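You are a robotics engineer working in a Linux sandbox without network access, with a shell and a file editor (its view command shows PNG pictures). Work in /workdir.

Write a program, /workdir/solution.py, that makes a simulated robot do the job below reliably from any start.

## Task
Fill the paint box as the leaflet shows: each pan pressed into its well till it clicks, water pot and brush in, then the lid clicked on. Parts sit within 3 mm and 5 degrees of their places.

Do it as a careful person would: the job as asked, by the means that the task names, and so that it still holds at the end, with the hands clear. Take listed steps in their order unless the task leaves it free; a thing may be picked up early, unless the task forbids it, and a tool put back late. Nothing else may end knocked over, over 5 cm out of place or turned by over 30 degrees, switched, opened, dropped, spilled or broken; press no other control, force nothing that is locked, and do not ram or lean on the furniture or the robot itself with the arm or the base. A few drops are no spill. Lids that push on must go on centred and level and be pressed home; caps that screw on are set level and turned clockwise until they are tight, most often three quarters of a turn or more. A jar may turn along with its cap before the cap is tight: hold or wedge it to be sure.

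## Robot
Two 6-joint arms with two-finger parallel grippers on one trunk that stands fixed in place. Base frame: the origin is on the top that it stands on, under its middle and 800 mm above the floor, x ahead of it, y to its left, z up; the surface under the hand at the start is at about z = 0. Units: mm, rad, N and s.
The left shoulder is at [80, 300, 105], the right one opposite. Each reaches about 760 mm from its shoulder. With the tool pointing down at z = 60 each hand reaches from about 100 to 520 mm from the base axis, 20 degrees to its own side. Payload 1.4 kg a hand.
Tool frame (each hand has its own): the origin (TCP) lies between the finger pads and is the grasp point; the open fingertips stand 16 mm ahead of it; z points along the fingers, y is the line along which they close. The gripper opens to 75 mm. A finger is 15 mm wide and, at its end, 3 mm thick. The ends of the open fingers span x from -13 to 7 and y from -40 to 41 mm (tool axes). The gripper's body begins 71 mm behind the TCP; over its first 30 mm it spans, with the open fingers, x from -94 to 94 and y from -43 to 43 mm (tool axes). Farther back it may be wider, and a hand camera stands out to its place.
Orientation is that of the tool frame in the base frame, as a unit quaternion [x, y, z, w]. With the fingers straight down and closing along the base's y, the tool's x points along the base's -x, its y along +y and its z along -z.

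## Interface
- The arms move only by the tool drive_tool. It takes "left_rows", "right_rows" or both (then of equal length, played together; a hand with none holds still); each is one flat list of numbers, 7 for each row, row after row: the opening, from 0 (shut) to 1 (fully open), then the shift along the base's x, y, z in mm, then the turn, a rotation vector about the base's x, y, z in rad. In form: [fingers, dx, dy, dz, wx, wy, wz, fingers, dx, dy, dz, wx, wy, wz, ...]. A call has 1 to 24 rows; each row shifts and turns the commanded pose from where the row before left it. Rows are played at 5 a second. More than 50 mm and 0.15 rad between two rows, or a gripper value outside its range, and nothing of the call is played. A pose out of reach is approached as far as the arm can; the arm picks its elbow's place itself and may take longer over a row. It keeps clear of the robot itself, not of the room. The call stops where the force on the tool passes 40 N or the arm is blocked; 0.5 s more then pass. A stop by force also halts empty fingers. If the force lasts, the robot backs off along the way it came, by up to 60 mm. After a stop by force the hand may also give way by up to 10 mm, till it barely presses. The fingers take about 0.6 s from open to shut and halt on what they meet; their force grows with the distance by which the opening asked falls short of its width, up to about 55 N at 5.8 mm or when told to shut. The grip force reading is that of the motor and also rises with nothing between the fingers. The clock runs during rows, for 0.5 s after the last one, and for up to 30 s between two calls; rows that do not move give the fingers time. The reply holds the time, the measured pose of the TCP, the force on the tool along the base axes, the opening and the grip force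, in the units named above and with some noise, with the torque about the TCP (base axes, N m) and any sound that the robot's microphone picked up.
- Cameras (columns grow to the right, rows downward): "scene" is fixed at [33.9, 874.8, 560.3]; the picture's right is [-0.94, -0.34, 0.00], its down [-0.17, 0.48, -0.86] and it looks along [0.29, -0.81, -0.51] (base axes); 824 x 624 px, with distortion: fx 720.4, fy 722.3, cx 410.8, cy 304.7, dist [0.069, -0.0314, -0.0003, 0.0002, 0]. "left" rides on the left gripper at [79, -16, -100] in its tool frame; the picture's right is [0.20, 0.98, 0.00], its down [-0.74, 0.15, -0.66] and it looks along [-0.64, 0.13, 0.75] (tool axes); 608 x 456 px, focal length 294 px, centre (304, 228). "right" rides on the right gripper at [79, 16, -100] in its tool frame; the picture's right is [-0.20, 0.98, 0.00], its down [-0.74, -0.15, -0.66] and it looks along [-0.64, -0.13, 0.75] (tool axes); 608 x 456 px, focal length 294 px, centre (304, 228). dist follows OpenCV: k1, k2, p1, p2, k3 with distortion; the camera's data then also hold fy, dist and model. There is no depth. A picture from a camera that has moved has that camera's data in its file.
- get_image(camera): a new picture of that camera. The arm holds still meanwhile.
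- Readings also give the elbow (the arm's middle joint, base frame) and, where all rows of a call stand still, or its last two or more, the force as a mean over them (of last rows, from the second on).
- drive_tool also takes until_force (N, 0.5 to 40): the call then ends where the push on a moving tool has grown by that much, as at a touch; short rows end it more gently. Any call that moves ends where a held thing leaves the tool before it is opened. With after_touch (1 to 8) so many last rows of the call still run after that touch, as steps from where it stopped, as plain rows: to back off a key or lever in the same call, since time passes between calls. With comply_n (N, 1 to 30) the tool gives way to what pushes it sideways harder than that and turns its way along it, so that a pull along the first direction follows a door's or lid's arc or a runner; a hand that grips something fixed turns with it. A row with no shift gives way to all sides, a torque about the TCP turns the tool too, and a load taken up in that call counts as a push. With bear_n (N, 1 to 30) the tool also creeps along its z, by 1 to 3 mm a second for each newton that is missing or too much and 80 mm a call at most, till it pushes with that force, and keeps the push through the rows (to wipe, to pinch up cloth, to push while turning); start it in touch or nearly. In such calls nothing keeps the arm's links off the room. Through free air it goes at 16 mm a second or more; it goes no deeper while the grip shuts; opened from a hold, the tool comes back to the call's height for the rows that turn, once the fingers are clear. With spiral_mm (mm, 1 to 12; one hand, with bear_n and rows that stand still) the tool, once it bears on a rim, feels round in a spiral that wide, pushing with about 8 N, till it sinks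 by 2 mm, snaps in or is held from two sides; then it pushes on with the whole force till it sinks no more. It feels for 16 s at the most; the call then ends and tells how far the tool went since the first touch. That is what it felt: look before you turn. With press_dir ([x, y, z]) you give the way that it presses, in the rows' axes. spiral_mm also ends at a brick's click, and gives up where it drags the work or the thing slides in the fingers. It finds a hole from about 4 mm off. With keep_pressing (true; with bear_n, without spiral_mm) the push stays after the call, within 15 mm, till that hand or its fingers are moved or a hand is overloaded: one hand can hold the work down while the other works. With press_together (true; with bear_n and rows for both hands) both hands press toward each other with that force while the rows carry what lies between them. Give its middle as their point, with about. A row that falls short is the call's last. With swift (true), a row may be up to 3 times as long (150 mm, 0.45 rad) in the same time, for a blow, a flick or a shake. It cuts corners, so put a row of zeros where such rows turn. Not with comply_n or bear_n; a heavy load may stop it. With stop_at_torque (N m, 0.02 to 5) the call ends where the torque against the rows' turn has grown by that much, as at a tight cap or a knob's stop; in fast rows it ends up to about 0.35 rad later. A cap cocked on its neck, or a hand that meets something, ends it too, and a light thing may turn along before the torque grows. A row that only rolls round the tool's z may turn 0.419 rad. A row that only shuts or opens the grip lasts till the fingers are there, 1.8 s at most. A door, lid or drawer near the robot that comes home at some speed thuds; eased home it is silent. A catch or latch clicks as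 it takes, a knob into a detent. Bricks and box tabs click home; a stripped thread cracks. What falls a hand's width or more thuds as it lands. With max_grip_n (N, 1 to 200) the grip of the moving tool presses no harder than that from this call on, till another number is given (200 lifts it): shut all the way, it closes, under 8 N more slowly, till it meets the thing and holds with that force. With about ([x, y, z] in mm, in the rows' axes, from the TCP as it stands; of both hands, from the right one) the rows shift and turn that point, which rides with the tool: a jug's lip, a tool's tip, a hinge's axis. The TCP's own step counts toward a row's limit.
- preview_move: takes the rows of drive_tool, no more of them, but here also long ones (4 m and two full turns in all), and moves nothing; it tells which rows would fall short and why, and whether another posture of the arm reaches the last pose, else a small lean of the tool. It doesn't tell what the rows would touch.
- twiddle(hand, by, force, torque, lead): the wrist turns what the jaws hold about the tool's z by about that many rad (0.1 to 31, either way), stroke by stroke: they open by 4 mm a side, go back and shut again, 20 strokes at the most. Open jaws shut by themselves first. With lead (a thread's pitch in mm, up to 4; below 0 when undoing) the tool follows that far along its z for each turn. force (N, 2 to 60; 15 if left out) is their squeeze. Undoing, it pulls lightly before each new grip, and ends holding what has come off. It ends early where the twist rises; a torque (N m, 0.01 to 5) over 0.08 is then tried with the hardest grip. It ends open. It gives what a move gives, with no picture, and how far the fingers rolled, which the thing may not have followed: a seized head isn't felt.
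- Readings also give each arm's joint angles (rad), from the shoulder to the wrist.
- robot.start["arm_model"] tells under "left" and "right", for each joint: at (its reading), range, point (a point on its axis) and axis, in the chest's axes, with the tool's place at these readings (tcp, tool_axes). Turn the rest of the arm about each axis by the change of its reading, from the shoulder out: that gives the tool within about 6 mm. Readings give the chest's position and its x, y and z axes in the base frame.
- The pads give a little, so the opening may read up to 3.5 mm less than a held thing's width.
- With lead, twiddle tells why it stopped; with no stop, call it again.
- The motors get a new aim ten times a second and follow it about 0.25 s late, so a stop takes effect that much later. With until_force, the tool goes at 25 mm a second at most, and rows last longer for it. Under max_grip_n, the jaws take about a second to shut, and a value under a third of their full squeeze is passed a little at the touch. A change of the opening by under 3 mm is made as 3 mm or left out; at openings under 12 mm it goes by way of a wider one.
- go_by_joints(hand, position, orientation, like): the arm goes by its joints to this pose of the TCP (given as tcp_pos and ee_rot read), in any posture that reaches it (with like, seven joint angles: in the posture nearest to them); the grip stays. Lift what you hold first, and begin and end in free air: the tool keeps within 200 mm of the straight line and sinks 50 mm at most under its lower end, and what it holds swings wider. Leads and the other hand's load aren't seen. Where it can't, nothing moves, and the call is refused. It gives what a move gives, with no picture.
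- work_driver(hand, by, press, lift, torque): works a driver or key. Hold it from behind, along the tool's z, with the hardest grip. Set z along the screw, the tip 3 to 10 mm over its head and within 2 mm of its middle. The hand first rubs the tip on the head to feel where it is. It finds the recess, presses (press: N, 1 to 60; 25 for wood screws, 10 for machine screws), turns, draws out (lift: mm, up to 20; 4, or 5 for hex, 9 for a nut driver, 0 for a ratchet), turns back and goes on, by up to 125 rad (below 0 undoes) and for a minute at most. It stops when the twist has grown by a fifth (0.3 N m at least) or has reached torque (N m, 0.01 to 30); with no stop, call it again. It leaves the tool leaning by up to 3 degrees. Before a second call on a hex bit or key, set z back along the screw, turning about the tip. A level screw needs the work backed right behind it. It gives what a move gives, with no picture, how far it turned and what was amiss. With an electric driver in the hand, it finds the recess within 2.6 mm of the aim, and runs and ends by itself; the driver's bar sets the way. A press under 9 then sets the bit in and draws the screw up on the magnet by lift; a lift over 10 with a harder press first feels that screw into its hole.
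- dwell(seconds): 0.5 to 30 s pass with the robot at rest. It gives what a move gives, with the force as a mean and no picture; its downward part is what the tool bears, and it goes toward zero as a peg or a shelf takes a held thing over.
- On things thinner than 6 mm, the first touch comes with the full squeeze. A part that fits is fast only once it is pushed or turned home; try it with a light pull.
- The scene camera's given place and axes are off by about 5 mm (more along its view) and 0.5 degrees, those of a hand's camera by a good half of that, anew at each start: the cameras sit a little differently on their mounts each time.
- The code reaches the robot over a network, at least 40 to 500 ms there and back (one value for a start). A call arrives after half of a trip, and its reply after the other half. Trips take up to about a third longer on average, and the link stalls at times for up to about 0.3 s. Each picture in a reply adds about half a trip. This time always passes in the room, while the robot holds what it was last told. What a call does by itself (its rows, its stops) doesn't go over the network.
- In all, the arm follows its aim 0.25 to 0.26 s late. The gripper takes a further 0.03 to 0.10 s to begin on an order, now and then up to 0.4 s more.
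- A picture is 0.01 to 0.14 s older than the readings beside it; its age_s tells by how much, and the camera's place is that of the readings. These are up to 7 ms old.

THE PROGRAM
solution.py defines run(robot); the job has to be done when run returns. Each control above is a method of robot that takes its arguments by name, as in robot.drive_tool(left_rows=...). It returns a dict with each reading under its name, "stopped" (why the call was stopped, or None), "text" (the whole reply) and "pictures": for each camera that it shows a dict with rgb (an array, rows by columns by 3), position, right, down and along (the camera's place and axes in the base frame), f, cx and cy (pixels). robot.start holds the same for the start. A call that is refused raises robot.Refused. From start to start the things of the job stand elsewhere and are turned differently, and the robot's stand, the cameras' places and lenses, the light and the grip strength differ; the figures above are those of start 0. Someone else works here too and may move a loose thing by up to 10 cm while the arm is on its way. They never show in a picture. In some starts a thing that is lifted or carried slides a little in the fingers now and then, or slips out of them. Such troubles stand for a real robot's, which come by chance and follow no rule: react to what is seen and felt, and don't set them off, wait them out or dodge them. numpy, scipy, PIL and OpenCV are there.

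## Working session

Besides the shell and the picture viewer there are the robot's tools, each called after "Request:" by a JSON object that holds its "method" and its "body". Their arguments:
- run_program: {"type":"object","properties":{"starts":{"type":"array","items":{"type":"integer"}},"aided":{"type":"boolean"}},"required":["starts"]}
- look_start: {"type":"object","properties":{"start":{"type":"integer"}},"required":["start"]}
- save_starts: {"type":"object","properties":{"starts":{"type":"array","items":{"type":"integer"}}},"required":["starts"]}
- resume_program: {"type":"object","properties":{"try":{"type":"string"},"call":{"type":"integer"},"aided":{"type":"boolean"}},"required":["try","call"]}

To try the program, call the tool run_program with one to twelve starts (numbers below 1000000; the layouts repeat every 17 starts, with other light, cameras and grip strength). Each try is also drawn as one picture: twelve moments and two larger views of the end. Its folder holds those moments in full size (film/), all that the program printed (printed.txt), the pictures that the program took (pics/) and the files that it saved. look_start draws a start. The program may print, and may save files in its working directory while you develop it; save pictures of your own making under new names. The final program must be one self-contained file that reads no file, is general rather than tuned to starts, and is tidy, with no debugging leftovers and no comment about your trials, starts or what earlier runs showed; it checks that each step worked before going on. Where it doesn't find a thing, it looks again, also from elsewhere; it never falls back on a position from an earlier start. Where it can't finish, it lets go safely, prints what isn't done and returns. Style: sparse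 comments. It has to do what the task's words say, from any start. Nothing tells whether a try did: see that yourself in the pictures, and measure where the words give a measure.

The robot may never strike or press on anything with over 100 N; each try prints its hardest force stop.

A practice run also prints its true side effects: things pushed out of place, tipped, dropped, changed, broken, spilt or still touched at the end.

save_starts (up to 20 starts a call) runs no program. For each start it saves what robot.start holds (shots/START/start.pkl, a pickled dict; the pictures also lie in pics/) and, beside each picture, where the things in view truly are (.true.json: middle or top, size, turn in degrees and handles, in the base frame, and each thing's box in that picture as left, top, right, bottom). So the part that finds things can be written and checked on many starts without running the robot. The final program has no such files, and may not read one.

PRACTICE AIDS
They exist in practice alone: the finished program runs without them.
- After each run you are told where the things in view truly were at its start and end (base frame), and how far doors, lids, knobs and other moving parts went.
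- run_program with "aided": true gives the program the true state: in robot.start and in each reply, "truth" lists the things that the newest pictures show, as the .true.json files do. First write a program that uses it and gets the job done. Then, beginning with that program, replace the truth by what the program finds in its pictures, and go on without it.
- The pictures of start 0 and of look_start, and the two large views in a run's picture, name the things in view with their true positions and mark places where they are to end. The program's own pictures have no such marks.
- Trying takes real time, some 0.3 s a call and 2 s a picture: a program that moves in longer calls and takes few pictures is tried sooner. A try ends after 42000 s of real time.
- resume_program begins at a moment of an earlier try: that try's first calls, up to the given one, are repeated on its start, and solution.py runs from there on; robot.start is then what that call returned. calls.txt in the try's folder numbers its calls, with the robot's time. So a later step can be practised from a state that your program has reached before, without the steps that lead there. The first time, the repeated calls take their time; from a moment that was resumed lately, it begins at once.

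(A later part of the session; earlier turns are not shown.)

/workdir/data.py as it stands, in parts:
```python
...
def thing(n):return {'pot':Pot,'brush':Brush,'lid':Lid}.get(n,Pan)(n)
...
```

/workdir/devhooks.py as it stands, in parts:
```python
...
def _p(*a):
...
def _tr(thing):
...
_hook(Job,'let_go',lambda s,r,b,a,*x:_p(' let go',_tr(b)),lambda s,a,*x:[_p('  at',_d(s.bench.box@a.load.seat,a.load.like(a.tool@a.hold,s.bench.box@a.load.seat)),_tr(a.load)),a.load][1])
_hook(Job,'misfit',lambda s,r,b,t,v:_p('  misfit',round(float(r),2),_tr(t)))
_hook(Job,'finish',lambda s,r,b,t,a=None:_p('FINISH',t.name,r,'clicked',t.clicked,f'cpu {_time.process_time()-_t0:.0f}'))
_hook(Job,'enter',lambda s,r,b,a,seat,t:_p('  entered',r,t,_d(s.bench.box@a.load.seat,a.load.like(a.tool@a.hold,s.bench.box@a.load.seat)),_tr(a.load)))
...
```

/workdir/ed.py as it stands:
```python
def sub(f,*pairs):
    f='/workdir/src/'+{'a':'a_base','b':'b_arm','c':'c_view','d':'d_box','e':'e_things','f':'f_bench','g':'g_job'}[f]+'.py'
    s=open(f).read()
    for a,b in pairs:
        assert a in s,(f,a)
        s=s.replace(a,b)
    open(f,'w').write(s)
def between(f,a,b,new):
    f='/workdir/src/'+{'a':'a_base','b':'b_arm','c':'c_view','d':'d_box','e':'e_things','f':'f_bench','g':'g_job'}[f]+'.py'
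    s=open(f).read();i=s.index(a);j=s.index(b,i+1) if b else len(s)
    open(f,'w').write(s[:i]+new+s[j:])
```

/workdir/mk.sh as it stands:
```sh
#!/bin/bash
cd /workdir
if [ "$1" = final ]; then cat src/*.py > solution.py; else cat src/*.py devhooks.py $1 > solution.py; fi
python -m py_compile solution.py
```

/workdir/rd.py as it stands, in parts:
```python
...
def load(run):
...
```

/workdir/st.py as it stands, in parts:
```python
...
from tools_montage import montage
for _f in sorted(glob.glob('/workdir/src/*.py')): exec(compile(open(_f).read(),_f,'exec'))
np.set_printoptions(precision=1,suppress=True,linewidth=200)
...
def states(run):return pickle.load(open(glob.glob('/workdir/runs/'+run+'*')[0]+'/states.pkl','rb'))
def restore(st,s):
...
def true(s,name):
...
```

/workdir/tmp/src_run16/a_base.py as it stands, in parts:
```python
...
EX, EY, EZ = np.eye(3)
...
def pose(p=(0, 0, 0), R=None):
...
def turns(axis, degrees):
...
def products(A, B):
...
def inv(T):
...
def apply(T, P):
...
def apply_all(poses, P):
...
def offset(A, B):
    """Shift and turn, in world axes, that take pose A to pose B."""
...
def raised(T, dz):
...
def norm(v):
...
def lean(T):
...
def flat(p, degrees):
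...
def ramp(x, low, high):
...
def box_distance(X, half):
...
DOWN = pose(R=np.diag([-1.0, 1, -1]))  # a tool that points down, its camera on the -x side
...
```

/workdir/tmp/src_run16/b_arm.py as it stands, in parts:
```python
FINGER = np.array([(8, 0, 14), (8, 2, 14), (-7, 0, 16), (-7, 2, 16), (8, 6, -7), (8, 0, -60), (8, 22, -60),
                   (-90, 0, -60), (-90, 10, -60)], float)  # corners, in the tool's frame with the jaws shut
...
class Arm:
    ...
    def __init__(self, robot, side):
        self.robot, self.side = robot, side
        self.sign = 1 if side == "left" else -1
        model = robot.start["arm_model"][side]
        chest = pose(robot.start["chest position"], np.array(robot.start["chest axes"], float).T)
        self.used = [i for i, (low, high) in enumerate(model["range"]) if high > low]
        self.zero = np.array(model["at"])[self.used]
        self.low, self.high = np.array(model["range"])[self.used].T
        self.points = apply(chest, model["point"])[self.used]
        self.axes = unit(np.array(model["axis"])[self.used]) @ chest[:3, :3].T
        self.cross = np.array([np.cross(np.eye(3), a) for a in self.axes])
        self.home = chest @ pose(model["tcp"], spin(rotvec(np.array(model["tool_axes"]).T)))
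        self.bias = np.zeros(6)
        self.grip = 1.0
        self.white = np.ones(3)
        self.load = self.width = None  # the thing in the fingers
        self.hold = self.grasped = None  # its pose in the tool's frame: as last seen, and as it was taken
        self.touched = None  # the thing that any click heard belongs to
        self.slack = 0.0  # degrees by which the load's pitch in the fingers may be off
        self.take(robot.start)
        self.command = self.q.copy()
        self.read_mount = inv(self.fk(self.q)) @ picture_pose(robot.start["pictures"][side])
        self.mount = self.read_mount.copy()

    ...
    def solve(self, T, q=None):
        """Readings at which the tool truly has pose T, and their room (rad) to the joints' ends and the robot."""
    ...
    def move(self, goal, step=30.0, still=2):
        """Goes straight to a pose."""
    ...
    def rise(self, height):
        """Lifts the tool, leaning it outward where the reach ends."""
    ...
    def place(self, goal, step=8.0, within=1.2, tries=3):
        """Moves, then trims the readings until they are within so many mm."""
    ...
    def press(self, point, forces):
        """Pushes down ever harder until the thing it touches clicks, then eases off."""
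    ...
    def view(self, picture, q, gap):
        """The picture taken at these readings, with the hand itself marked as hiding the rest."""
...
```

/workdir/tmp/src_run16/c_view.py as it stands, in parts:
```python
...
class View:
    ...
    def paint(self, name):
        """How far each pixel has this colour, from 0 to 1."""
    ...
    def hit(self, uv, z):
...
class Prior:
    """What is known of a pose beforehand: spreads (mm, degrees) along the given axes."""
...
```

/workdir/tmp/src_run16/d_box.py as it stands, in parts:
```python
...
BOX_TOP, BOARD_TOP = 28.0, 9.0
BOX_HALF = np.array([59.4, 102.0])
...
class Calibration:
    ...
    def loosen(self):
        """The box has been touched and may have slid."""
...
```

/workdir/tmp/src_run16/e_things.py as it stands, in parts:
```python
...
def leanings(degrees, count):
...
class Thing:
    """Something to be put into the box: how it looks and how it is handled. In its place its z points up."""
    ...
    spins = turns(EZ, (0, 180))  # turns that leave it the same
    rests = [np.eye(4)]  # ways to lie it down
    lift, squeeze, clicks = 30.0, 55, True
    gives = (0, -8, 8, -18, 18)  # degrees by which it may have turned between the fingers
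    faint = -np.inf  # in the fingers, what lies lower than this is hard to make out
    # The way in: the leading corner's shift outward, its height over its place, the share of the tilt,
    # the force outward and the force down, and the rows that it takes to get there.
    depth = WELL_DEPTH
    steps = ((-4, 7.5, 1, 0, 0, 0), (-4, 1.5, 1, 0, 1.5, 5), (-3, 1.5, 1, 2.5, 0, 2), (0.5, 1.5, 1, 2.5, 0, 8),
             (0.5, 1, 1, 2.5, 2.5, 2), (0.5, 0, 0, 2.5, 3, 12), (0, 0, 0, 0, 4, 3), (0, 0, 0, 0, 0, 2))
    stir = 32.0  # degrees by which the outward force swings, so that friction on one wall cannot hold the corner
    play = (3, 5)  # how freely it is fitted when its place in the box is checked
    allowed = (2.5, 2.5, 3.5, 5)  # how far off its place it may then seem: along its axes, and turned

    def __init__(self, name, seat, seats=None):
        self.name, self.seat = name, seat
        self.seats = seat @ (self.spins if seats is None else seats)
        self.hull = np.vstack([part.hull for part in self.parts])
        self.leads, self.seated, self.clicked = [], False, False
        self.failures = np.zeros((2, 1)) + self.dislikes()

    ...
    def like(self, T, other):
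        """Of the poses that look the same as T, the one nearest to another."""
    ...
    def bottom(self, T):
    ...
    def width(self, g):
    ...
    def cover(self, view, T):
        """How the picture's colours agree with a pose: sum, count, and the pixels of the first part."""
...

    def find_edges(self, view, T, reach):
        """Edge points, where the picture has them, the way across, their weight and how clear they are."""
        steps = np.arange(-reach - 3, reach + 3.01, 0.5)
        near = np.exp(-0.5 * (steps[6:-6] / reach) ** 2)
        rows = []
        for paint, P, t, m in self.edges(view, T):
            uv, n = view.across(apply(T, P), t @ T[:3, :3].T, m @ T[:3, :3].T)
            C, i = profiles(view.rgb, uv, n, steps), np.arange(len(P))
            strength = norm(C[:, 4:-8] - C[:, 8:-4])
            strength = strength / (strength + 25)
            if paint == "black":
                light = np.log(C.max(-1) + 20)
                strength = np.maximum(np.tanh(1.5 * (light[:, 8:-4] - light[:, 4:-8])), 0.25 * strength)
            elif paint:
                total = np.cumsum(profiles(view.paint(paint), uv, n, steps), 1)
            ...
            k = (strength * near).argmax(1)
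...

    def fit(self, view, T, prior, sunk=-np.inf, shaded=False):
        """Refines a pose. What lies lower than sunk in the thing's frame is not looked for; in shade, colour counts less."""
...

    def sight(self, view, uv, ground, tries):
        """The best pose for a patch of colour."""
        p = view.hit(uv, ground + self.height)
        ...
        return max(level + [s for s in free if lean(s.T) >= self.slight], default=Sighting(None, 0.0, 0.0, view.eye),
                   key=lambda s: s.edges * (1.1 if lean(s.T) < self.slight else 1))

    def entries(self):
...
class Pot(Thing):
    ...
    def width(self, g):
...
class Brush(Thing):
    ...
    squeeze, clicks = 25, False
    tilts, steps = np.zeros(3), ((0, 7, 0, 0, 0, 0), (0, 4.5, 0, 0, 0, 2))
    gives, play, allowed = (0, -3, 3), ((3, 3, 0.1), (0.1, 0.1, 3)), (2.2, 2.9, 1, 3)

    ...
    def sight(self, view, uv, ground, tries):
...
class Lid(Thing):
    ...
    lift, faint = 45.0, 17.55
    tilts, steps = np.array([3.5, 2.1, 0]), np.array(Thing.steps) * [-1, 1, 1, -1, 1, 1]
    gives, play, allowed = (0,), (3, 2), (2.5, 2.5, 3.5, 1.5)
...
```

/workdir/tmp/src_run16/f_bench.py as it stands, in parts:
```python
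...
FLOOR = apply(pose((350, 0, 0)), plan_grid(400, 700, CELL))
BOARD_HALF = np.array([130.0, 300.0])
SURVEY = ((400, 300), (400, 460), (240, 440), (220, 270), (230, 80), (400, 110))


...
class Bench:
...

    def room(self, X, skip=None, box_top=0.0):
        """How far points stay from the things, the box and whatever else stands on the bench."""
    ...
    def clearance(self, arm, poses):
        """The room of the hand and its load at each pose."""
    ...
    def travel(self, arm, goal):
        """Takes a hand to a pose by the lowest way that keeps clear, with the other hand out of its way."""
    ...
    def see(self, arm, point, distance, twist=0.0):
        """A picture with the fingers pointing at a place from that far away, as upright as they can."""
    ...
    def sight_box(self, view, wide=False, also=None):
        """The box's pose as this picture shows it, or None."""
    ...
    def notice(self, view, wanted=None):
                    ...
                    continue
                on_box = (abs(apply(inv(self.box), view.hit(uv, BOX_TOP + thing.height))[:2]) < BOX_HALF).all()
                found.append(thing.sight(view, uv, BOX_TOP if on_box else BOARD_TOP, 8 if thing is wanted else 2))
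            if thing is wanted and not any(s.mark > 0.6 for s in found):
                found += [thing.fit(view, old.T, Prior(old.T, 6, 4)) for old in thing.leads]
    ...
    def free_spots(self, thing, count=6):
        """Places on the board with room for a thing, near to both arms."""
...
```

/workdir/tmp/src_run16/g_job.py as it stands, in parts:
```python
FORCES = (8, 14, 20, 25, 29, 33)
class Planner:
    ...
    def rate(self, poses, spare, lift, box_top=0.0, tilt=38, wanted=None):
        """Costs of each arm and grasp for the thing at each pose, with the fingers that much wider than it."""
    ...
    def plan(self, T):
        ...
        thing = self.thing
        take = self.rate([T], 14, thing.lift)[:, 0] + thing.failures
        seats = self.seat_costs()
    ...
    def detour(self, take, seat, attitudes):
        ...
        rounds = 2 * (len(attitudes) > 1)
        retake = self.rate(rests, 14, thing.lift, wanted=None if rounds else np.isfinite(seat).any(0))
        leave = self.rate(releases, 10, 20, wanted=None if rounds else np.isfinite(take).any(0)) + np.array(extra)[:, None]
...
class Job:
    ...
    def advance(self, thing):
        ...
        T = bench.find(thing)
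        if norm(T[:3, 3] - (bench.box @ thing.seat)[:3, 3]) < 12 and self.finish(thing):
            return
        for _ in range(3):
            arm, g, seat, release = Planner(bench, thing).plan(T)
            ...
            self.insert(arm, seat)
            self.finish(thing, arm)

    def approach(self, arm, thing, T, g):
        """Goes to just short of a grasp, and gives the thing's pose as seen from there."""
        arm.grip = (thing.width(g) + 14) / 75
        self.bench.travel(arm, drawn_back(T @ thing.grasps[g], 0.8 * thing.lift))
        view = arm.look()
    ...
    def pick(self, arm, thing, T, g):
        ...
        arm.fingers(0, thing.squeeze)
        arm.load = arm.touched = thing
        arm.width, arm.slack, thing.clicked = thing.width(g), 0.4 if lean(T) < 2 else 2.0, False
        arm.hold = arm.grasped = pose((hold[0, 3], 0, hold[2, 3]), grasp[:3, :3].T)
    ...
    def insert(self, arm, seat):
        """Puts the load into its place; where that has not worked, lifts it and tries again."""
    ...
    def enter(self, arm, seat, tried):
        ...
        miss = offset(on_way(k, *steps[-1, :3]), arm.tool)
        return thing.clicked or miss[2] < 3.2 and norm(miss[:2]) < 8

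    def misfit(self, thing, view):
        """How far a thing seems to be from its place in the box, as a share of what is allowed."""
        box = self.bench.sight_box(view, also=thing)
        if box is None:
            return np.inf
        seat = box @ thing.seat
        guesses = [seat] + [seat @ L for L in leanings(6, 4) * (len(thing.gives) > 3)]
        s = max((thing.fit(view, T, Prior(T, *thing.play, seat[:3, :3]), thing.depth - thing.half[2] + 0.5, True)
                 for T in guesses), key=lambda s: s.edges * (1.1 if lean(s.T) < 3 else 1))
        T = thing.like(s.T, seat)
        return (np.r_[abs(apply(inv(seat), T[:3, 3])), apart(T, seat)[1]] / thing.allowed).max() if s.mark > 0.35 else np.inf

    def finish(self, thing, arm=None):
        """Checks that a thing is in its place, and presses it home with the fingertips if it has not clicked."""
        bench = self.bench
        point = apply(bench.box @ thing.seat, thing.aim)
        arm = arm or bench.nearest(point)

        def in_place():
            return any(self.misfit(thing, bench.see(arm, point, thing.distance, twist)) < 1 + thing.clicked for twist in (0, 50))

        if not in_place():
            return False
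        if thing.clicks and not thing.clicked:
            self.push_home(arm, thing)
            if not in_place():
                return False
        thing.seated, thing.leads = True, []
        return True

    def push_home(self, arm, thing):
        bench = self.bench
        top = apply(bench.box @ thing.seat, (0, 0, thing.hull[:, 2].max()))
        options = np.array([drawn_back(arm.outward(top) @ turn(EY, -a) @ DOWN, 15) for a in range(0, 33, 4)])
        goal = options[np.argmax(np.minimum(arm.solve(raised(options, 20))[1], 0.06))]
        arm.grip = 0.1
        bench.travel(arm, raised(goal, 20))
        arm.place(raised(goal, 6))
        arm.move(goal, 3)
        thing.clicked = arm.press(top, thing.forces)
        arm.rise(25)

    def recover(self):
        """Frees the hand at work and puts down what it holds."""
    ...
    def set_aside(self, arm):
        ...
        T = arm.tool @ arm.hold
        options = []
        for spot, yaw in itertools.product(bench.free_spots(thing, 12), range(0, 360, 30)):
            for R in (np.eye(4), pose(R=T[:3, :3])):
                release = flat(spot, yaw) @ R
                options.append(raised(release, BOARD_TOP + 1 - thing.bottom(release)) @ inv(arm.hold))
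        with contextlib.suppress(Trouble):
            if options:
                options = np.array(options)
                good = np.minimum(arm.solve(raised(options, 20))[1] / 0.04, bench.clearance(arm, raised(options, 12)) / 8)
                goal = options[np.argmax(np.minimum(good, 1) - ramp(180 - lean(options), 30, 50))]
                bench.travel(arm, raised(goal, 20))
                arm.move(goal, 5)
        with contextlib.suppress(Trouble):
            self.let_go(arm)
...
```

```bash
cd /workdir; cat > /tmp/e1.py <<'EOF'
import sys; sys.path.insert(0,'/workdir')
from ed import *
between('g','    def misfit(self, thing, view):','    def recover(self):','''    def misfit(self, thing, view):
        """The shift and turn by which a thing seems to be off its place in the box, or None where it is not seen there."""
        box = self.bench.sight_box(view, also=thing)
        if box is None:
            return None
        seat = box @ thing.seat
        guesses = [seat] + [seat @ L for L in leanings(6, 4) * (len(thing.gives) > 3)]
        s = max((thing.fit(view, T, Prior(T, *thing.play, seat[:3, :3]), thing.depth - thing.half[2] + 0.5, True)
                 for T in guesses), key=lambda s: s.edges * (1.1 if lean(s.T) < 3 else 1))
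        if s.mark < 0.35 or thing.painted(view, s.T) < 0.3:
            return None
        return offset(np.eye(4), inv(seat) @ thing.like(s.T, seat))

    def in_place(self, arm, thing):
        """Looks at a thing's place from up to three sides; after a click, one rough look is enough."""
        found = []
        for twist in (-40, 40, 0):
            point = apply(self.bench.box @ thing.seat, thing.aim)
            miss = self.misfit(thing, self.bench.see(arm, point, thing.distance, twist))
            found += [] if miss is None else [miss]
            if len(found) > (not thing.clicked):
                miss = np.median(found, 0)
                if (np.r_[abs(miss[:3]), np.degrees(norm(miss[3:]))] / thing.allowed).max() < 1 + thing.clicked:
                    return True
        return False

    def finish(self, arm, thing):
        """Checks that a thing is in its place, and presses it home with the fingertips if it has not clicked."""
        asides = [-4, 4, 0]
        while self.in_place(arm, thing):
            if thing.clicked or not thing.clicks:
                thing.seated, thing.leads = True, []
            if thing.seated or not asides:
                break
            self.push_home(arm, thing, asides.pop())

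    def push_home(self, arm, thing, aside):
        """Presses on a thing's top with the nearly shut fingers, so far along it from its middle."""
        bench = self.bench
        top = bench.box @ thing.seat @ pose((0, aside, thing.hull[:, 2].max()))
        options = products(turns(EZ, range(0, 360, 90)), turns(EY, (-28, -20, -15, 0, 8, 16))) @ DOWN
        tips = apply_all(options, FINGER[[0, 2]])
        options[:, :3, 3] = -tips[np.arange(len(tips)), tips[..., 2].argmin(1)]
        cost = ((180 - lean(options)) / 30) ** 2 + abs(options[:, 1, 1])
        options = top @ options
        goal = options[np.argmin(cost + 9 * ramp(-arm.solve(raised(options, 20))[1], -0.06, 0.02))]
        arm.grip, arm.touched = 0.1, thing
        bench.travel(arm, raised(goal, 20))
        arm.place(raised(goal, 5))
        arm.move(goal, 3)
        arm.press(top[:3, 3], FORCES)
        arm.rise(25)
        bench.calibration.loosen()

''')
sub('g',('''        if norm(T[:3, 3] - (bench.box @ thing.seat)[:3, 3]) < 12 and self.finish(thing):
            return
''','''        if norm(T[:3, 3] - (bench.box @ thing.seat)[:3, 3]) < 12:
            self.finish(bench.busy, thing)
            if thing.seated:
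                return
'''),('self.finish(thing, arm)','self.finish(arm, thing)'),
('''        take = self.rate([T], 14, thing.lift)[:, 0] + thing.failures''','''        take = self.rate([T], self.bench.spare(T), thing.lift)[:, 0] + thing.failures'''),
('''        arm.grip = (thing.width(g) + 14) / 75
''','''        arm.grip = (thing.width(g) + self.bench.spare(T)) / 75
'''),
('''        arm.load = arm.touched = thing
''','''        arm.load, arm.touched, arm.origin = thing, thing, T
'''),
('''        options = []
        for spot, yaw in itertools.product(bench.free_spots(thing, 12), range(0, 360, 30)):
            for R in (np.eye(4), pose(R=T[:3, :3])):
                release = flat(spot, yaw) @ R
                options.append(raised(release, BOARD_TOP + 1 - thing.bottom(release)) @ inv(arm.hold))
        with contextlib.suppress(Trouble):
            if options:
                options = np.array(options)
                good = np.minimum(arm.solve(raised(options, 20))[1] / 0.04, bench.clearance(arm, raised(options, 12)) / 8)
                goal = options[np.argmax(np.minimum(good, 1) - ramp(180 - lean(options), 30, 50))]
                bench.travel(arm, raised(goal, 20))
                arm.move(goal, 5)
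''','''        releases = [flat(spot, yaw) @ R for spot in bench.free_spots(thing, 12) for yaw in range(0, 360, 30)
                    for R in (np.eye(4), pose(R=T[:3, :3]))]
        options = raised(np.array([raised(R, BOARD_TOP - thing.bottom(R)) for R in releases] + [arm.origin]), 1) @ inv(arm.hold)
        good = np.minimum(arm.solve(raised(options, 20))[1] / 0.04, bench.clearance(arm, raised(options, 12)) / 8)
        goal = options[np.argmax(np.minimum(good, 1) - ramp(180 - lean(options), 30, 50))]
        with contextlib.suppress(Trouble):
            bench.travel(arm, raised(goal, 20))
            arm.move(goal, 5)
'''),
('''        return thing.clicked or miss[2] < 3.2 and norm(miss[:2]) < 8''','''        return thing.clicked or miss[2] < (3.2 if thing.clicks else 4.5) and norm(miss[:2]) < 8'''),
('''        retake = self.rate(rests, 14, ''','''        retake = self.rate(rests, SPARE, '''))
sub('b',('''        self.load = self.width = None  # the thing in the fingers
''','''        self.load = self.width = self.origin = None  # the thing in the fingers, and where it lay
'''))
sub('f',('''BOARD_HALF = np.array([130.0, 300.0])
''','''BOARD_HALF = np.array([130.0, 300.0])
SPARE = 14.0  # how much wider than a thing the fingers open to take it
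'''),
('''    def room(self, X, skip=None, box_top=0.0):''','''    def on_box(self, point, margin=0.0):
        return (abs(apply(inv(self.box), point)[:2]) < BOX_HALF + margin).all()

    def spare(self, T):
        return SPARE / (1 + self.on_box(T[:3, 3]))

    def even(self, point, reach):
        """Whether a thing of that size has nothing there to lie askew on."""
        if self.board is None or self.on_box(point, reach + 10):
            return False
        return abs(box_distance(apply(inv(self.board), point)[:2], BOARD_HALF)) > reach + 15

    def room(self, X, skip=None, box_top=0.0):'''),
('''                on_box = (abs(apply(inv(self.box), view.hit(uv, BOX_TOP + thing.height))[:2]) < BOX_HALF).all()
                found.append(thing.sight(view, uv, BOX_TOP if on_box else BOARD_TOP, 8 if thing is wanted else 2))
''','''                ground = BOX_TOP if self.on_box(view.hit(uv, BOX_TOP + thing.height)) else BOARD_TOP
                even = self.even(view.hit(uv, ground + thing.height), norm(thing.half[:2]))
                found.append(thing.sight(view, uv, ground, 8 if thing is wanted else 2, even))
'''))
sub('e',('''    def sight(self, view, uv, ground, tries):
        """The best pose for a patch of colour."""''','''    def sight(self, view, uv, ground, tries, even):
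        """The best pose for a patch of colour. On even ground a thing hardly lies askew."""'''),
('''                   key=lambda s: s.edges * (1.1 if lean(s.T) < self.slight else 1))
''','''                   key=lambda s: s.edges * (1.1 if lean(s.T) < self.slight else 1 - 0.25 * even * (abs(s.T[2, :3]).max() < 0.97)))
'''),
('''    def sight(self, view, uv, ground, tries):
        found = [Thing.sight(self, view, uv, ground + dz, 1) for''','''    def sight(self, view, uv, ground, tries, even):
        found = [Thing.sight(self, view, uv, ground + dz, 1, even) for'''),
('''    def find_edges(self, view, T, reach):
        """Edge points, where''','''    def painted(self, view, T):
        """How much of the first part has its colour."""
        own = self.cover(view, T)[2]
        return view.paint(self.parts[0].paint)[own[:, 1], own[:, 0]].sum() / max(len(own), 1)

    def find_edges(self, view, T, reach):
        """Edge points, where'''),
('''    steps = ((-4, 7.5, 1, 0, 0, 0), (-4, 1.5, 1, 0, 1.5, 5), (-3, 1.5, 1, 2.5, 0, 2), (0.5, 1.5, 1, 2.5, 0, 8),
             (0.5, 1, 1, 2.5, 2.5, 2), (0.5, 0, 0, 2.5, 3, 12), (0, 0, 0, 0, 4, 3), (0, 0, 0, 0, 0, 2))''',
'''    steps = ((-4, 7.5, 1, 0, 0, 0), (-4, 1.5, 1, 0, 1.5, 5), (-3, 1.5, 1, 3, 0, 2), (0.5, 1.5, 1, 3, 0, 8),
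             (0.5, 1, 1, 3, 2.5, 2), (0.5, 0, 0, 3, 3, 12), (0, 0, 0, 0, 4, 3), (0, 0, 0, 0, 0, 2))'''),
('[-1, 1, 1, -1, 1, 1]','[-1, 1, 1, -0.8, 1, 1]'),
('stir = 32.0 ','stir = 25.0 '),
('allowed = (2.5, 2.5, 3.5, 5) ','allowed = (2.8, 2.8, 3.8, 5.5) '),
('''((3, 3, 0.1), (0.1, 0.1, 3)), (2.2, 2.9, 1, 3)''','''((3, 3, 0.1), (0.1, 0.1, 3)), (2.4, 2.9, 1, 3)'''))
EOF
python /tmp/e1.py
python - <<'EOF'
s=open('/workdir/devhooks.py').read()
s=s.replace("_p('  misfit',round(float(r),2),_tr(t))","_p('  misfit',r if r is None else r*[1,1,1,57.3,57.3,57.3],_tr(t))")
s=s.replace("lambda s,r,b,t,a=None:_p('FINISH',t.name,r,","lambda s,r,b,a,t:_p('FINISH',t.name,t.seated,")
open('/workdir/devhooks.py','w').write(s)
EOF
./mk.sh
cat > t35.py <<'EOF'
from st import *
for run in ('014_start0','014_start5','014_start15','014_start16','013'):
    st,S=states(run)
    for n,s in S.items():
        if 'finish' not in s['who']:continue
        j,b,a,v=restore(st,s)
        th=[t for t in b.things if not t.seated][0]
        box=b.sight_box(v,also=th)
        j,b,a,v=restore(st,s);th=[t for t in b.things if not t.seated][0]
        m=j.misfit(th,v);t=true(s,th.name)
        print(run,n,th.name,None if m is None else m*[1,1,1,57.3,57.3,57.3],'paint',None if box is None else round(th.painted(v,box@th.seat),2),t['centre'],t['tilt'])
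EOF
python t35.py | cut -c1-150
```

```text
014_start0 75 yellow pan [-0.   0.2  0.6 -2.2  1.5 -0.5] paint 0.94 [318.0, 130.0, 30.0] 0
014_start0 122 orange pan [ 0.3  1.2  2.3 -0.6  3.8 -0.1] paint 0.95 [318.0, 92.0, 30.0] 0
014_start0 156 red pan [-0.1  0.3  0.6 -1.8  4.   0.2] paint 0.92 [318.0, 54.0, 30.0] 0
014_start0 191 pink pan [ 0.8  1.8  3.7 -0.4  3.2 -0.1] paint 0.98 [318.0, 16.0, 30.0] 0
014_start0 224 purple pan [ 0.1  0.5  0.9 -0.5  3.4 -0.4] paint 0.91 [269.0, 130.0, 30.0] 0
014_start0 259 blue pan [-0.1  0.2  0.1 -1.6  3.1  0. ] paint 0.9 [269.0, 92.0, 30.0] 0
014_start0 292 green pan [ 0.1  0.5  1.  -0.3  4.1 -0.4] paint 0.91 [269.0, 54.0, 30.0] 0
014_start0 341 brown pan [ 0.4  0.5  1.  -0.5  1.8 -0.2] paint 0.87 [269.0, 16.0, 30.0] 0
014_start0 376 water pot [ 0.7  0.1  0.6 -1.3  0.2 -0.9] paint 0.61 [300.0, -24.0, 36.0] 0
014_start0 402 brush [ 0.2 -1.1  0.   0.   0.   0.2] paint 0.82 [238.0, 49.0, 29.0] 90
014_start0 576 lid [-0.1  0.5 -0.3 -0.2  0.2 -0.1] paint 0.87 [286.0, 51.0, 50.0] 0
014_start5 128 yellow pan [-1.5  2.4  4.5  0.   0.1  0. ] paint 0.97 [318.0, -70.0, 30.0] 0
014_start5 240 orange pan [-0.4  0.2  3.2 -0.3 -1.4 -0.6] paint 0.94 [318.0, -109.0, 33.0] 19
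014_start5 255 orange pan [ -0.3   1.2   3.2 -11.4  -1.8  -2.6] paint 0.94 [318.0, -109.0, 33.0] 19
014_start5 257 orange pan [ -0.6  -0.3   3.   -2.  -18.1  -0.8] paint 0.57 [318.0, -109.0, 33.0] 19
014_start5 261 orange pan [-0.4  1.9  3.7 -9.2 -3.4 -2. ] paint 0.94 [318.0, -109.0, 33.0] 19
014_start5 263 orange pan [ -0.3  -0.1   2.5   5.1 -17.9   1.8] paint 0.54 [318.0, -109.0, 33.0] 19
014_start5 318 orange pan [-0.3  0.4  1.  -2.   0.3 -1.5] paint 0.96 [318.0, -108.0, 30.0] 0
014_start5 473 red pan None paint 0.0 [284.0, -94.0, 39.0] 90
014_start5 488 red pan None paint 0.0 [284.0, -94.0, 39.0] 90
014_start5 574 pink pan [-0.2 -0.3 -0.2 -2.9  0.8 -1.1] paint 0.93 [319.0, -186.0, 30.0] 0
014_start15 100 yellow pan [-0.2  0.7  1.1 -2.6  7.3  0.9] paint 0.96 [318.0, 30.0, 30.0] 0
014_start15 170 orange pan [ 0.1  0.3  1.8 -2.8 -2.1 -0.7] paint 0.95 [318.0, -8.0, 31.0] 0
014_start15 282 red pan [ 0.1  0.6  1.8 -1.1  3.4  0.5] paint 0.89 [318.0, -45.0, 31.0] 0
014_start15 293 red pan [ 0.8  1.   1.7 -1.   2.4 -0.4] paint 0.89 [318.0, -45.0, 30.0] 0
014_start15 373 pink pan [-0.3  0.4  1.3 -2.8 -1.3 -0.9] paint 0.98 [318.0, -83.0, 30.0] 0
014_start15 434 purple pan [-0.7 -0.3  0.4 -3.3  6.   0.5] paint 0.9 [269.0, 31.0, 31.0] 0
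014_start15 484 blue pan [ 0.5  0.9  1.5 -0.5  2.6 -0.2] paint 0.92 [269.0, -7.0, 30.0] 0
014_start15 591 green pan [ 0.7  1.   2.  -0.1  2.8  0.3] paint 0.89 [269.0, -45.0, 30.0] 0
014_start15 718 brown pan [-3.5  5.4  2.3 -4.7 -6.5 -0.2] paint 0.75 [261.0, -88.0, 36.0] 0
014_start15 720 brown pan [-1.9  0.4 -0.3  2.1  3.7 -0.1] paint 0.67 [261.0, -88.0, 36.0] 0
014_start15 735 brown pan [-3.4  5.2  1.7 -0.4 -8.  -0.5] paint 0.74 [261.0, -88.0, 36.0] 0
014_start15 737 brown pan [-2.6  0.6  0.6  5.3 -4.6  1.5] paint 0.65 [261.0, -88.0, 36.0] 0
014_start15 741 brown pan [-3.6  5.1  1.8  0.7 -6.8 -0.5] paint 0.74 [261.0, -88.0, 36.0] 0
014_start15 743 brown pan [-2.2  0.6  0.2  3.5 -4.7  1.4] paint 0.66 [261.0, -88.0, 36.0] 0
014_start15 857 brown pan [-0.4 -1.1 -1.   2.   1.8 -1.1] paint 0.75 [270.0, -82.0, 31.0] 0
014_start15 872 brown pan [-0.4 -0.7 -1.5  2.1  1.6 -1.4] paint 0.76 [270.0, -83.0, 30.0] 0
014_start15 908 water pot [ 0.1 -1.1 -1.1  1.7  0.6  0.9] paint 0.72 [299.0, -124.0, 36.0] 0
014_start15 938 brush [ 0.4 -2.1  0.   0.   0.   0.2] paint 0.82 [238.0, -50.0, 29.0] 90
014_start15 1025 lid [-0.3  0.  -0.3  0.1 -0.  -0.2] paint 0.92 [286.0, -49.0, 50.0] 0
014_start16 78 yellow pan [ 0.1  0.6  1.5 -2.7  5.7 -0.4] paint 0.95 [318.0, 30.0, 30.0] 0
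014_start16 113 orange pan [ 0.2  0.7  1.7 -1.7  4.4  0.1] paint 0.94 [318.0, -8.0, 30.0] 0
014_start16 150 red pan [ 0.6  0.9  1.6 -1.1  2.4  0.5] paint 0.9 [318.0, -46.0, 30.0] 0
014_start16 242 pink pan [ 1.   1.1  2.7 -0.9  3.3 -0.4] paint 0.98 [318.0, -84.0, 30.0] 0
014_start16 277 purple pan [-0.1  0.2  0.6 -1.3  4.6 -0. ] paint 0.92 [269.0, 30.0, 30.0] 0
014_start16 312 blue pan [-0.1  0.2  0.4 -1.3  4.2 -0.1] paint 0.94 [269.0, -8.0, 30.0] 0
014_start16 346 green pan [ 0.7  0.8  1.9 -1.   2.3 -0.1] paint 0.92 [269.0, -46.0, 30.0] 0
014_start16 468 brown pan [-0.7 -0.8 -1.4  1.9  3.5 -0.8] paint 0.73 [273.0, -88.0, 30.0] 0
014_start16 540 water pot [ 0.4  0.1  2.1  5.4 -0.3 -0.6] paint 0.64 [304.0, -128.0, 37.0] 7
014_start16 542 water pot [-0.  -0.6  2.5  4.4 -0.2  0.2] paint 0.69 [304.0, -128.0, 37.0] 7
014_start16 546 water pot [ 0.7  0.1  1.7  5.7 -0.8  0.7] paint 0.64 [304.0, -128.0, 37.0] 7
014_start16 548 water pot [ 0.1 -0.3  2.2  5.1 -0.2 -0.8] paint 0.68 [304.0, -128.0, 37.0] 7
014_start16 580 water pot [ 0.5  0.6 -0.5 -1.  -1.4  0.4] paint 0.62 [303.0, -128.0, 36.0] 0
014_start16 605 brush [ 0.5 -2.1  0.   0.   0.  -0. ] paint 0.76 [242.0, -56.0, 28.0] 90
014_start16 639 lid [-0.4  0.6 -0.5  0.3  0.1  0.4] paint 0.89 [288.0, -53.0, 50.0] 0
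013 73 yellow pan [ 0.2  0.9  2.  -1.8  4.9 -0.1] paint 0.96 [318.0, 130.0, 30.0] 0
013 131 orange pan [-0.6  0.4  1.  -1.9 -0.5 -1.2] paint 0.94 [318.0, 92.0, 30.0] 0
013 163 red pan [ 0.   0.5  1.1 -1.7  3.6 -0. ] paint 0.92 [318.0, 54.0, 30.0] 0
013 221 pink pan [-1.   1.2  2.5 -1.2 -0.5 -0.7] paint 0.98 [318.0, 16.0, 30.0] 0
013 254 purple pan [ 0.   0.5  0.9 -0.9  3.1 -0.4] paint 0.91 [269.0, 130.0, 30.0] 0
013 288 blue pan [-0.6  2.   2.3 10.3  2.1  0.3] paint 0.87 [267.0, 91.0, 33.0] 12
013 290 blue pan [ 0.2  0.5 -0.2  8.3  0.1 -0.2] paint 0.89 [267.0, 91.0, 33.0] 12
013 294 blue pan [-0.8  2.9  2.6 -3.9  3.8  4.2] paint 0.86 [267.0, 91.0, 33.0] 12
013 296 blue pan [ 0.1  0.1 -0.9  7.5  2.9 -0.9] paint 0.89 [267.0, 91.0, 33.0] 12
013 327 blue pan [-0.2  0.2  0.5 -0.8 -0.8 -0.7] paint 0.93 [269.0, 92.0, 30.0] 0
013 362 green pan [-0.1  0.3  0.6 -1.4  4.   0.8] paint 0.92 [269.0, 54.0, 30.0] 0
013 398 brown pan [ 0.3  0.5  1.  -0.3  1.8 -0.8] paint 0.84 [269.0, 16.0, 30.0] 0
013 471 water pot [ 1.3 -1.8  1.  -1.1  4.9  0.4] paint 0.72 [299.0, -26.0, 37.0] 7
013 473 water pot [-0.5 -0.7  3.4 -1.9  6.6 -1. ] paint 0.59 [299.0, -26.0, 37.0] 7
013 579 water pot [ 0.5 -0.5  2.3  0.5  6.  -0.2] paint 0.64 [299.0, -26.0, 37.0] 7
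013 581 water pot [ 0.3 -1.1  3.1  0.3  5.5  0.2] paint 0.69 [299.0, -26.0, 37.0] 7
013 635 brush [ 0.4 -1.8  0.  -0.   0.   0.1] paint 0.64 [238.0, 48.0, 28.0] 90
013 637 brush [ 0.1 -2.   0.  -0.   0.   0.3] paint 0.81 [238.0, 48.0, 28.0] 90
013 641 brush [ 0.4 -1.9  0.  -0.   0.   0.1] paint 0.63 [238.0, 48.0, 28.0] 90
013 643 brush [ 0.  -1.9  0.  -0.  -0.   0. ] paint 0.8 [238.0, 48.0, 28.0] 90
013 710 brush [ 0.4 -1.7  0.  -0.   0.   0.1] paint 0.63 [238.0, 48.0, 28.0] 90
013 712 brush [ 0.  -2.   0.  -0.   0.   0.3] paint 0.81 [238.0, 48.0, 28.0] 90
013 718 brush [ 0.3 -1.6  0.  -0.   0.  -0.1] paint 0.62 [238.0, 48.0, 28.0] 90
013 720 brush [ 0.1 -2.   0.  -0.   0.   0.3] paint 0.81 [238.0, 48.0, 28.0] 90
013 755 brush [ 0.4 -1.8  0.  -0.   0.  -0. ] paint 0.61 [239.0, 48.0, 28.0] 90
013 792 lid [-1.9  2.3  2.5 -3.1  4.4 -1.6] paint 0.75 [286.0, 54.0, 53.0] 2
013 794 lid [-1.   5.5 -1.5  1.   1.7  0.8] paint 0.77 [286.0, 54.0, 53.0] 2
```

```bash
cd /workdir; ls shots/0/ shots/0/pics 2>/dev/null; python -c "
import json,glob
f=sorted(glob.glob('shots/0/**/*.true.json',recursive=True))[-1];print(f)
d=json.load(open(f))
for t in (d if isinstance(d,list) else d.get('things',d)):print(json.dumps(t)[:400])
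"; grep -n -A8 "plan.*w 12" runs/014_start{0,15,16,12}/trace.txt | cut -c1-200 | head -5; for r in 0 12 15 16; do awk '/FOUND brush/{f=1} /FOUND lid/{f=0} f' runs/014_start$r/trace.txt | grep -e hold -e " at " -e "let go" -e misfit -e FOUND| cut -c1-170; done
```

```text
shots/0/:
pics
start.pkl

shots/0/pics:
000_left.json
000_left.png
000_left.true.json
000_right.json
000_right.png
000_right.true.json
000_scene.json
000_scene.png
000_scene.true.json
shots/0/pics/000_scene.true.json
{"name": "little water pot", "centre": [197.0, 218.0, 20.0], "size": [36.0, 36.0, 27.0], "yaw": 26.0, "tilt": 29, "foot_top_z": [-3.0, 43.0], "box": [446, 392, 483, 430]}
{"name": "short mop brush", "centre": [410.0, 50.0, 23.0], "size": [12.0, 12.0, 150.0], "yaw": 59.0, "tilt": 90, "foot_top_z": [17.0, 29.0], "box": [332, 286, 376, 339]}
{"name": "yellow paint pan", "centre": [345.0, 315.0, 17.0], "size": [22.0, 33.0, 16.0], "yaw": -90.0, "tilt": 0, "foot_top_z": [9.0, 25.0], "box": [300, 422, 334, 450]}
{"name": "orange paint pan", "centre": [193.0, 331.0, 12.0], "size": [22.0, 33.0, 16.0], "yaw": -170.0, "tilt": 34, "foot_top_z": [-1.0, 25.0], "box": [424, 462, 451, 501]}
{"name": "red paint pan", "centre": [355.0, 240.0, 17.0], "size": [22.0, 33.0, 16.0], "yaw": -50.0, "tilt": 0, "foot_top_z": [9.0, 25.0], "box": [321, 384, 352, 409]}
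{"name": "pink paint pan", "centre": [421.0, 363.0, 13.0], "size": [22.0, 33.0, 16.0], "yaw": 10.0, "tilt": 21, "foot_top_z": [0.0, 26.0], "box": [221, 434, 251, 468]}
{"name": "purple paint pan", "centre": [246.0, 293.0, 17.0], "size": [22.0, 33.0, 16.0], "yaw": -54.0, "tilt": 0, "foot_top_z": [9.0, 25.0], "box": [388, 430, 421, 457]}
{"name": "blue paint pan", "centre": [420.0, 315.0, 17.0], "size": [22.0, 33.0, 16.0], "yaw": -90.0, "tilt": 0, "foot_top_z": [9.0, 25.0], "box": [242, 409, 276, 436]}
{"name": "green paint pan", "centre": [474.0, 266.0, 14.0], "size": [22.0, 33.0, 16.0], "yaw": -123.0, "tilt": 21, "foot_top_z": [-1.0, 29.0], "box": [227, 379, 255, 403]}
{"name": "brown paint pan", "centre": [477.0, 329.0, 12.0], "size": [22.0, 33.0, 16.0], "yaw": -179.0, "tilt": 28, "foot_top_z": [-1.0, 24.0], "box": [193, 407, 227, 437]}
{"name": "paint box lid", "centre": [348.0, -177.0, 37.0], "size": [210.0, 125.0, 55.0], "yaw": -5.0, "tilt": 0, "foot_top_z": [9.0, 64.0], "box": [371, 217, 459, 280]}
{"name": "paint dish", "centre": [550.0, -340.0, 11.0], "size": [86.0, 82.0, 22.0], "yaw": 90.0, "tilt": 0, "foot_top_z": [0.0, 22.0], "box": [348, 194, 391, 219]}
{"name": "paint dish", "centre": [560.0, -245.0, 11.0], "size": [86.0, 82.0, 22.0], "yaw": 90.0, "tilt": 0, "foot_top_z": [0.0, 22.0], "box": [323, 211, 369, 237]}
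{"name": "paint box leaflet", "centre": [633.0, 256.0, 133.0], "size": [420.0, 193.0, 265.0], "yaw": -90.0, "tilt": 0, "foot_top_z": [0.0, 265.0], "box": [-15, 128, 270, 498]}
{"name": "blunt pencil", "centre": [364.0, -490.0, 3.0], "size": [165.0, 8.0, 7.0], "yaw": 95.0, "tilt": 0, "foot_top_z": [0.0, 7.0]}
{"name": "paint dish", "centre": [550.0, -150.0, 11.0], "size": [86.0, 82.0, 22.0], "yaw": 90.0, "tilt": 0, "foot_top_z": [0.0, 22.0], "box": [304, 232, 353, 253]}
runs/014_start0/trace.txt:220:[378 722s] plan right g 21 w 12 pitch 13 picklean 13 seat 0.1s
runs/014_start0/trace.txt-221-[381 733s]   notice [('[414.2  54.4  24.2] h1 l0', 0.52, 75)]
runs/014_start0/trace.txt-222-[386 743s]  picked gap 11.6 hold-nominal [0.3 0.  1.  0.  0.  0. ]
runs/014_start0/trace.txt-223-[386 743s]  > insert
runs/014_start0/trace.txt-224-[388 746s]   hold [-0.7 -1.2 -0.9  0.1  0.5  0.3] 0.69 [243.1  51.3  57.5] h1 l10 true [242.0, 50.0, 60.0] h-179.0 l90
[378 722s] FOUND brush [411.4  54.4  21.5] h1 l0 0.62 true [410.0, 50.0, 23.0] h59.0 l90
[386 743s]  picked gap 11.6 hold-nominal [0.3 0.  1.  0.  0.  0. ]
[388 746s]   hold [-0.7 -1.2 -0.9  0.1  0.5  0.3] 0.69 [243.1  51.3  57.5] h1 l10 true [242.0, 50.0, 60.0] h-179.0 l90
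[391 750s]   hold [-0.1  0.4 -0.6 -0.1  0.  -0.2] 0.68 [240.6  51.4  45.5] h1 l10 true [240.0, 50.0, 47.0] h175.0 l91
[395 754s]   hold [-0.2  0.3 -1.5 -0.   0.4  0. ] 0.73 [240.7  51.3  39.1] h1 l10 true [240.0, 49.0, 40.0] h174.0 l91
[397 758s]   at [ 1.6 -0.3  7.5 -0.1  0.1  0.1] true [239.0, 49.0, 37.0] h174.0 l91
[400 763s]  let go true [238.0, 49.0, 29.0] h0.0 l90
[402 766s]   misfit 0.39 true [238.0, 49.0, 29.0] h0.0 l90
[753 1450s] FOUND brush [401.4 -53.5  15.5] h-0 l1 0.52 true [410.0, -50.0, 23.0] h61.0 l90
[761 1468s]  picked gap 11.2 hold-nominal [-2.3  0.  -1.3  0.   0.   0. ]
[763 1471s]   hold [ 3.3 -0.6  0.3 -0.  -0.8  0. ] 0.75 [227.  -52.6  56.8] h0 l1 true [234.0, -52.0, 55.0] h-100.0 l89
[766 1474s]   hold [ 0.3  0.4 -0.5  0.1  0.3 -0.3] 0.73 [231.7 -49.   48. ] h0 l1 true [239.0, -48.0, 45.0] h-39.0 l89
[770 1479s]   hold [-0.5  0.3  0.6  0.  -0.4 -0.6] 0.76 [231.6 -47.2  40.3] h1 l1 true [240.0, -46.0, 38.0] h10.0 l90
[773 1484s]   at [ 0.6  2.9  8.8  0.7 -0.2 -0. ] true [240.0, -47.0, 35.0] h-35.0 l90
[776 1488s]  let go true [239.0, -47.0, 28.0] h-5.0 l90
[778 1492s]   misfit 0.5 true [239.0, -47.0, 28.0] h-5.0 l90
[912 1963s] FOUND brush [412.5 -48.6  20.4] h0 l0 0.63 true [410.0, -50.0, 23.0] h60.0 l90
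[920 1982s]  picked gap 11.3 hold-nominal [0.6 0.  0.5 0.  0.  0. ]
[922 1986s]   hold [ 2.5 -0.7 -1.  -0.   0.1  0. ] 0.72 [233.5 -46.9  61.9] h1 l1 true [234.0, -50.0, 62.0] h-85.0 l89
[926 1992s]   hold [-0.3 -0.3 -0.3 -0.  -0.6  0.4] 0.73 [234.  -46.9  47.1] h0 l1 true [233.0, -49.0, 47.0] h-137.0 l90
[930 1998s]   hold [-0.   0.1 -0.1  0.  -0.2 -0.2] 0.72 [235.1 -47.   37.9] h1 l1 true [235.0, -49.0, 38.0] h-108.0 l89
[933 2005s]   at [-2.1 -0.8  6.9 -0.5  0.1  0.3] true [237.0, -50.0, 35.0] h-83.0 l89
[936 2011s]  let go true [238.0, -50.0, 29.0] h-180.0 l90
[938 2014s]   misfit 0.73 true [238.0, -50.0, 29.0] h-180.0 l90
[582 1048s] FOUND brush [411.9 -36.3  24. ] h2 l4 0.58 true [410.0, -50.0, 23.0] h55.0 l90
[588 1061s]  picked gap 11.2 hold-nominal [-0.6  0.  -0.3  0.   0.   0. ]
[590 1064s]   hold [ 1.7 -0.8 -1.8  0.   0.4 -0.2] 0.68 [247.4 -50.7  55.9] h4 l10 true [245.0, -60.0, 54.0] h-100.0 l87
[593 1068s]   hold [-0.   0.3 -0.1 -0.1  0.1 -0.1] 0.71 [245.2 -46.5  46.4] h4 l10 true [244.0, -56.0, 44.0] h-96.0 l88
[597 1072s]   hold [-0.1  0.3 -0.4 -0.  -0.5 -0.4] 0.76 [242.6 -47.   39.6] h5 l10 true [242.0, -57.0, 37.0] h-104.0 l88
[600 1077s]   at [ 1.3  1.7 10.9  0.5 -0.1 -0. ] true [242.0, -56.0, 36.0] h-99.0 l88
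[603 1081s]  let go true [242.0, -56.0, 28.0] h-4.0 l90
[605 1085s]   misfit 0.71 true [242.0, -56.0, 28.0] h-4.0 l90
```

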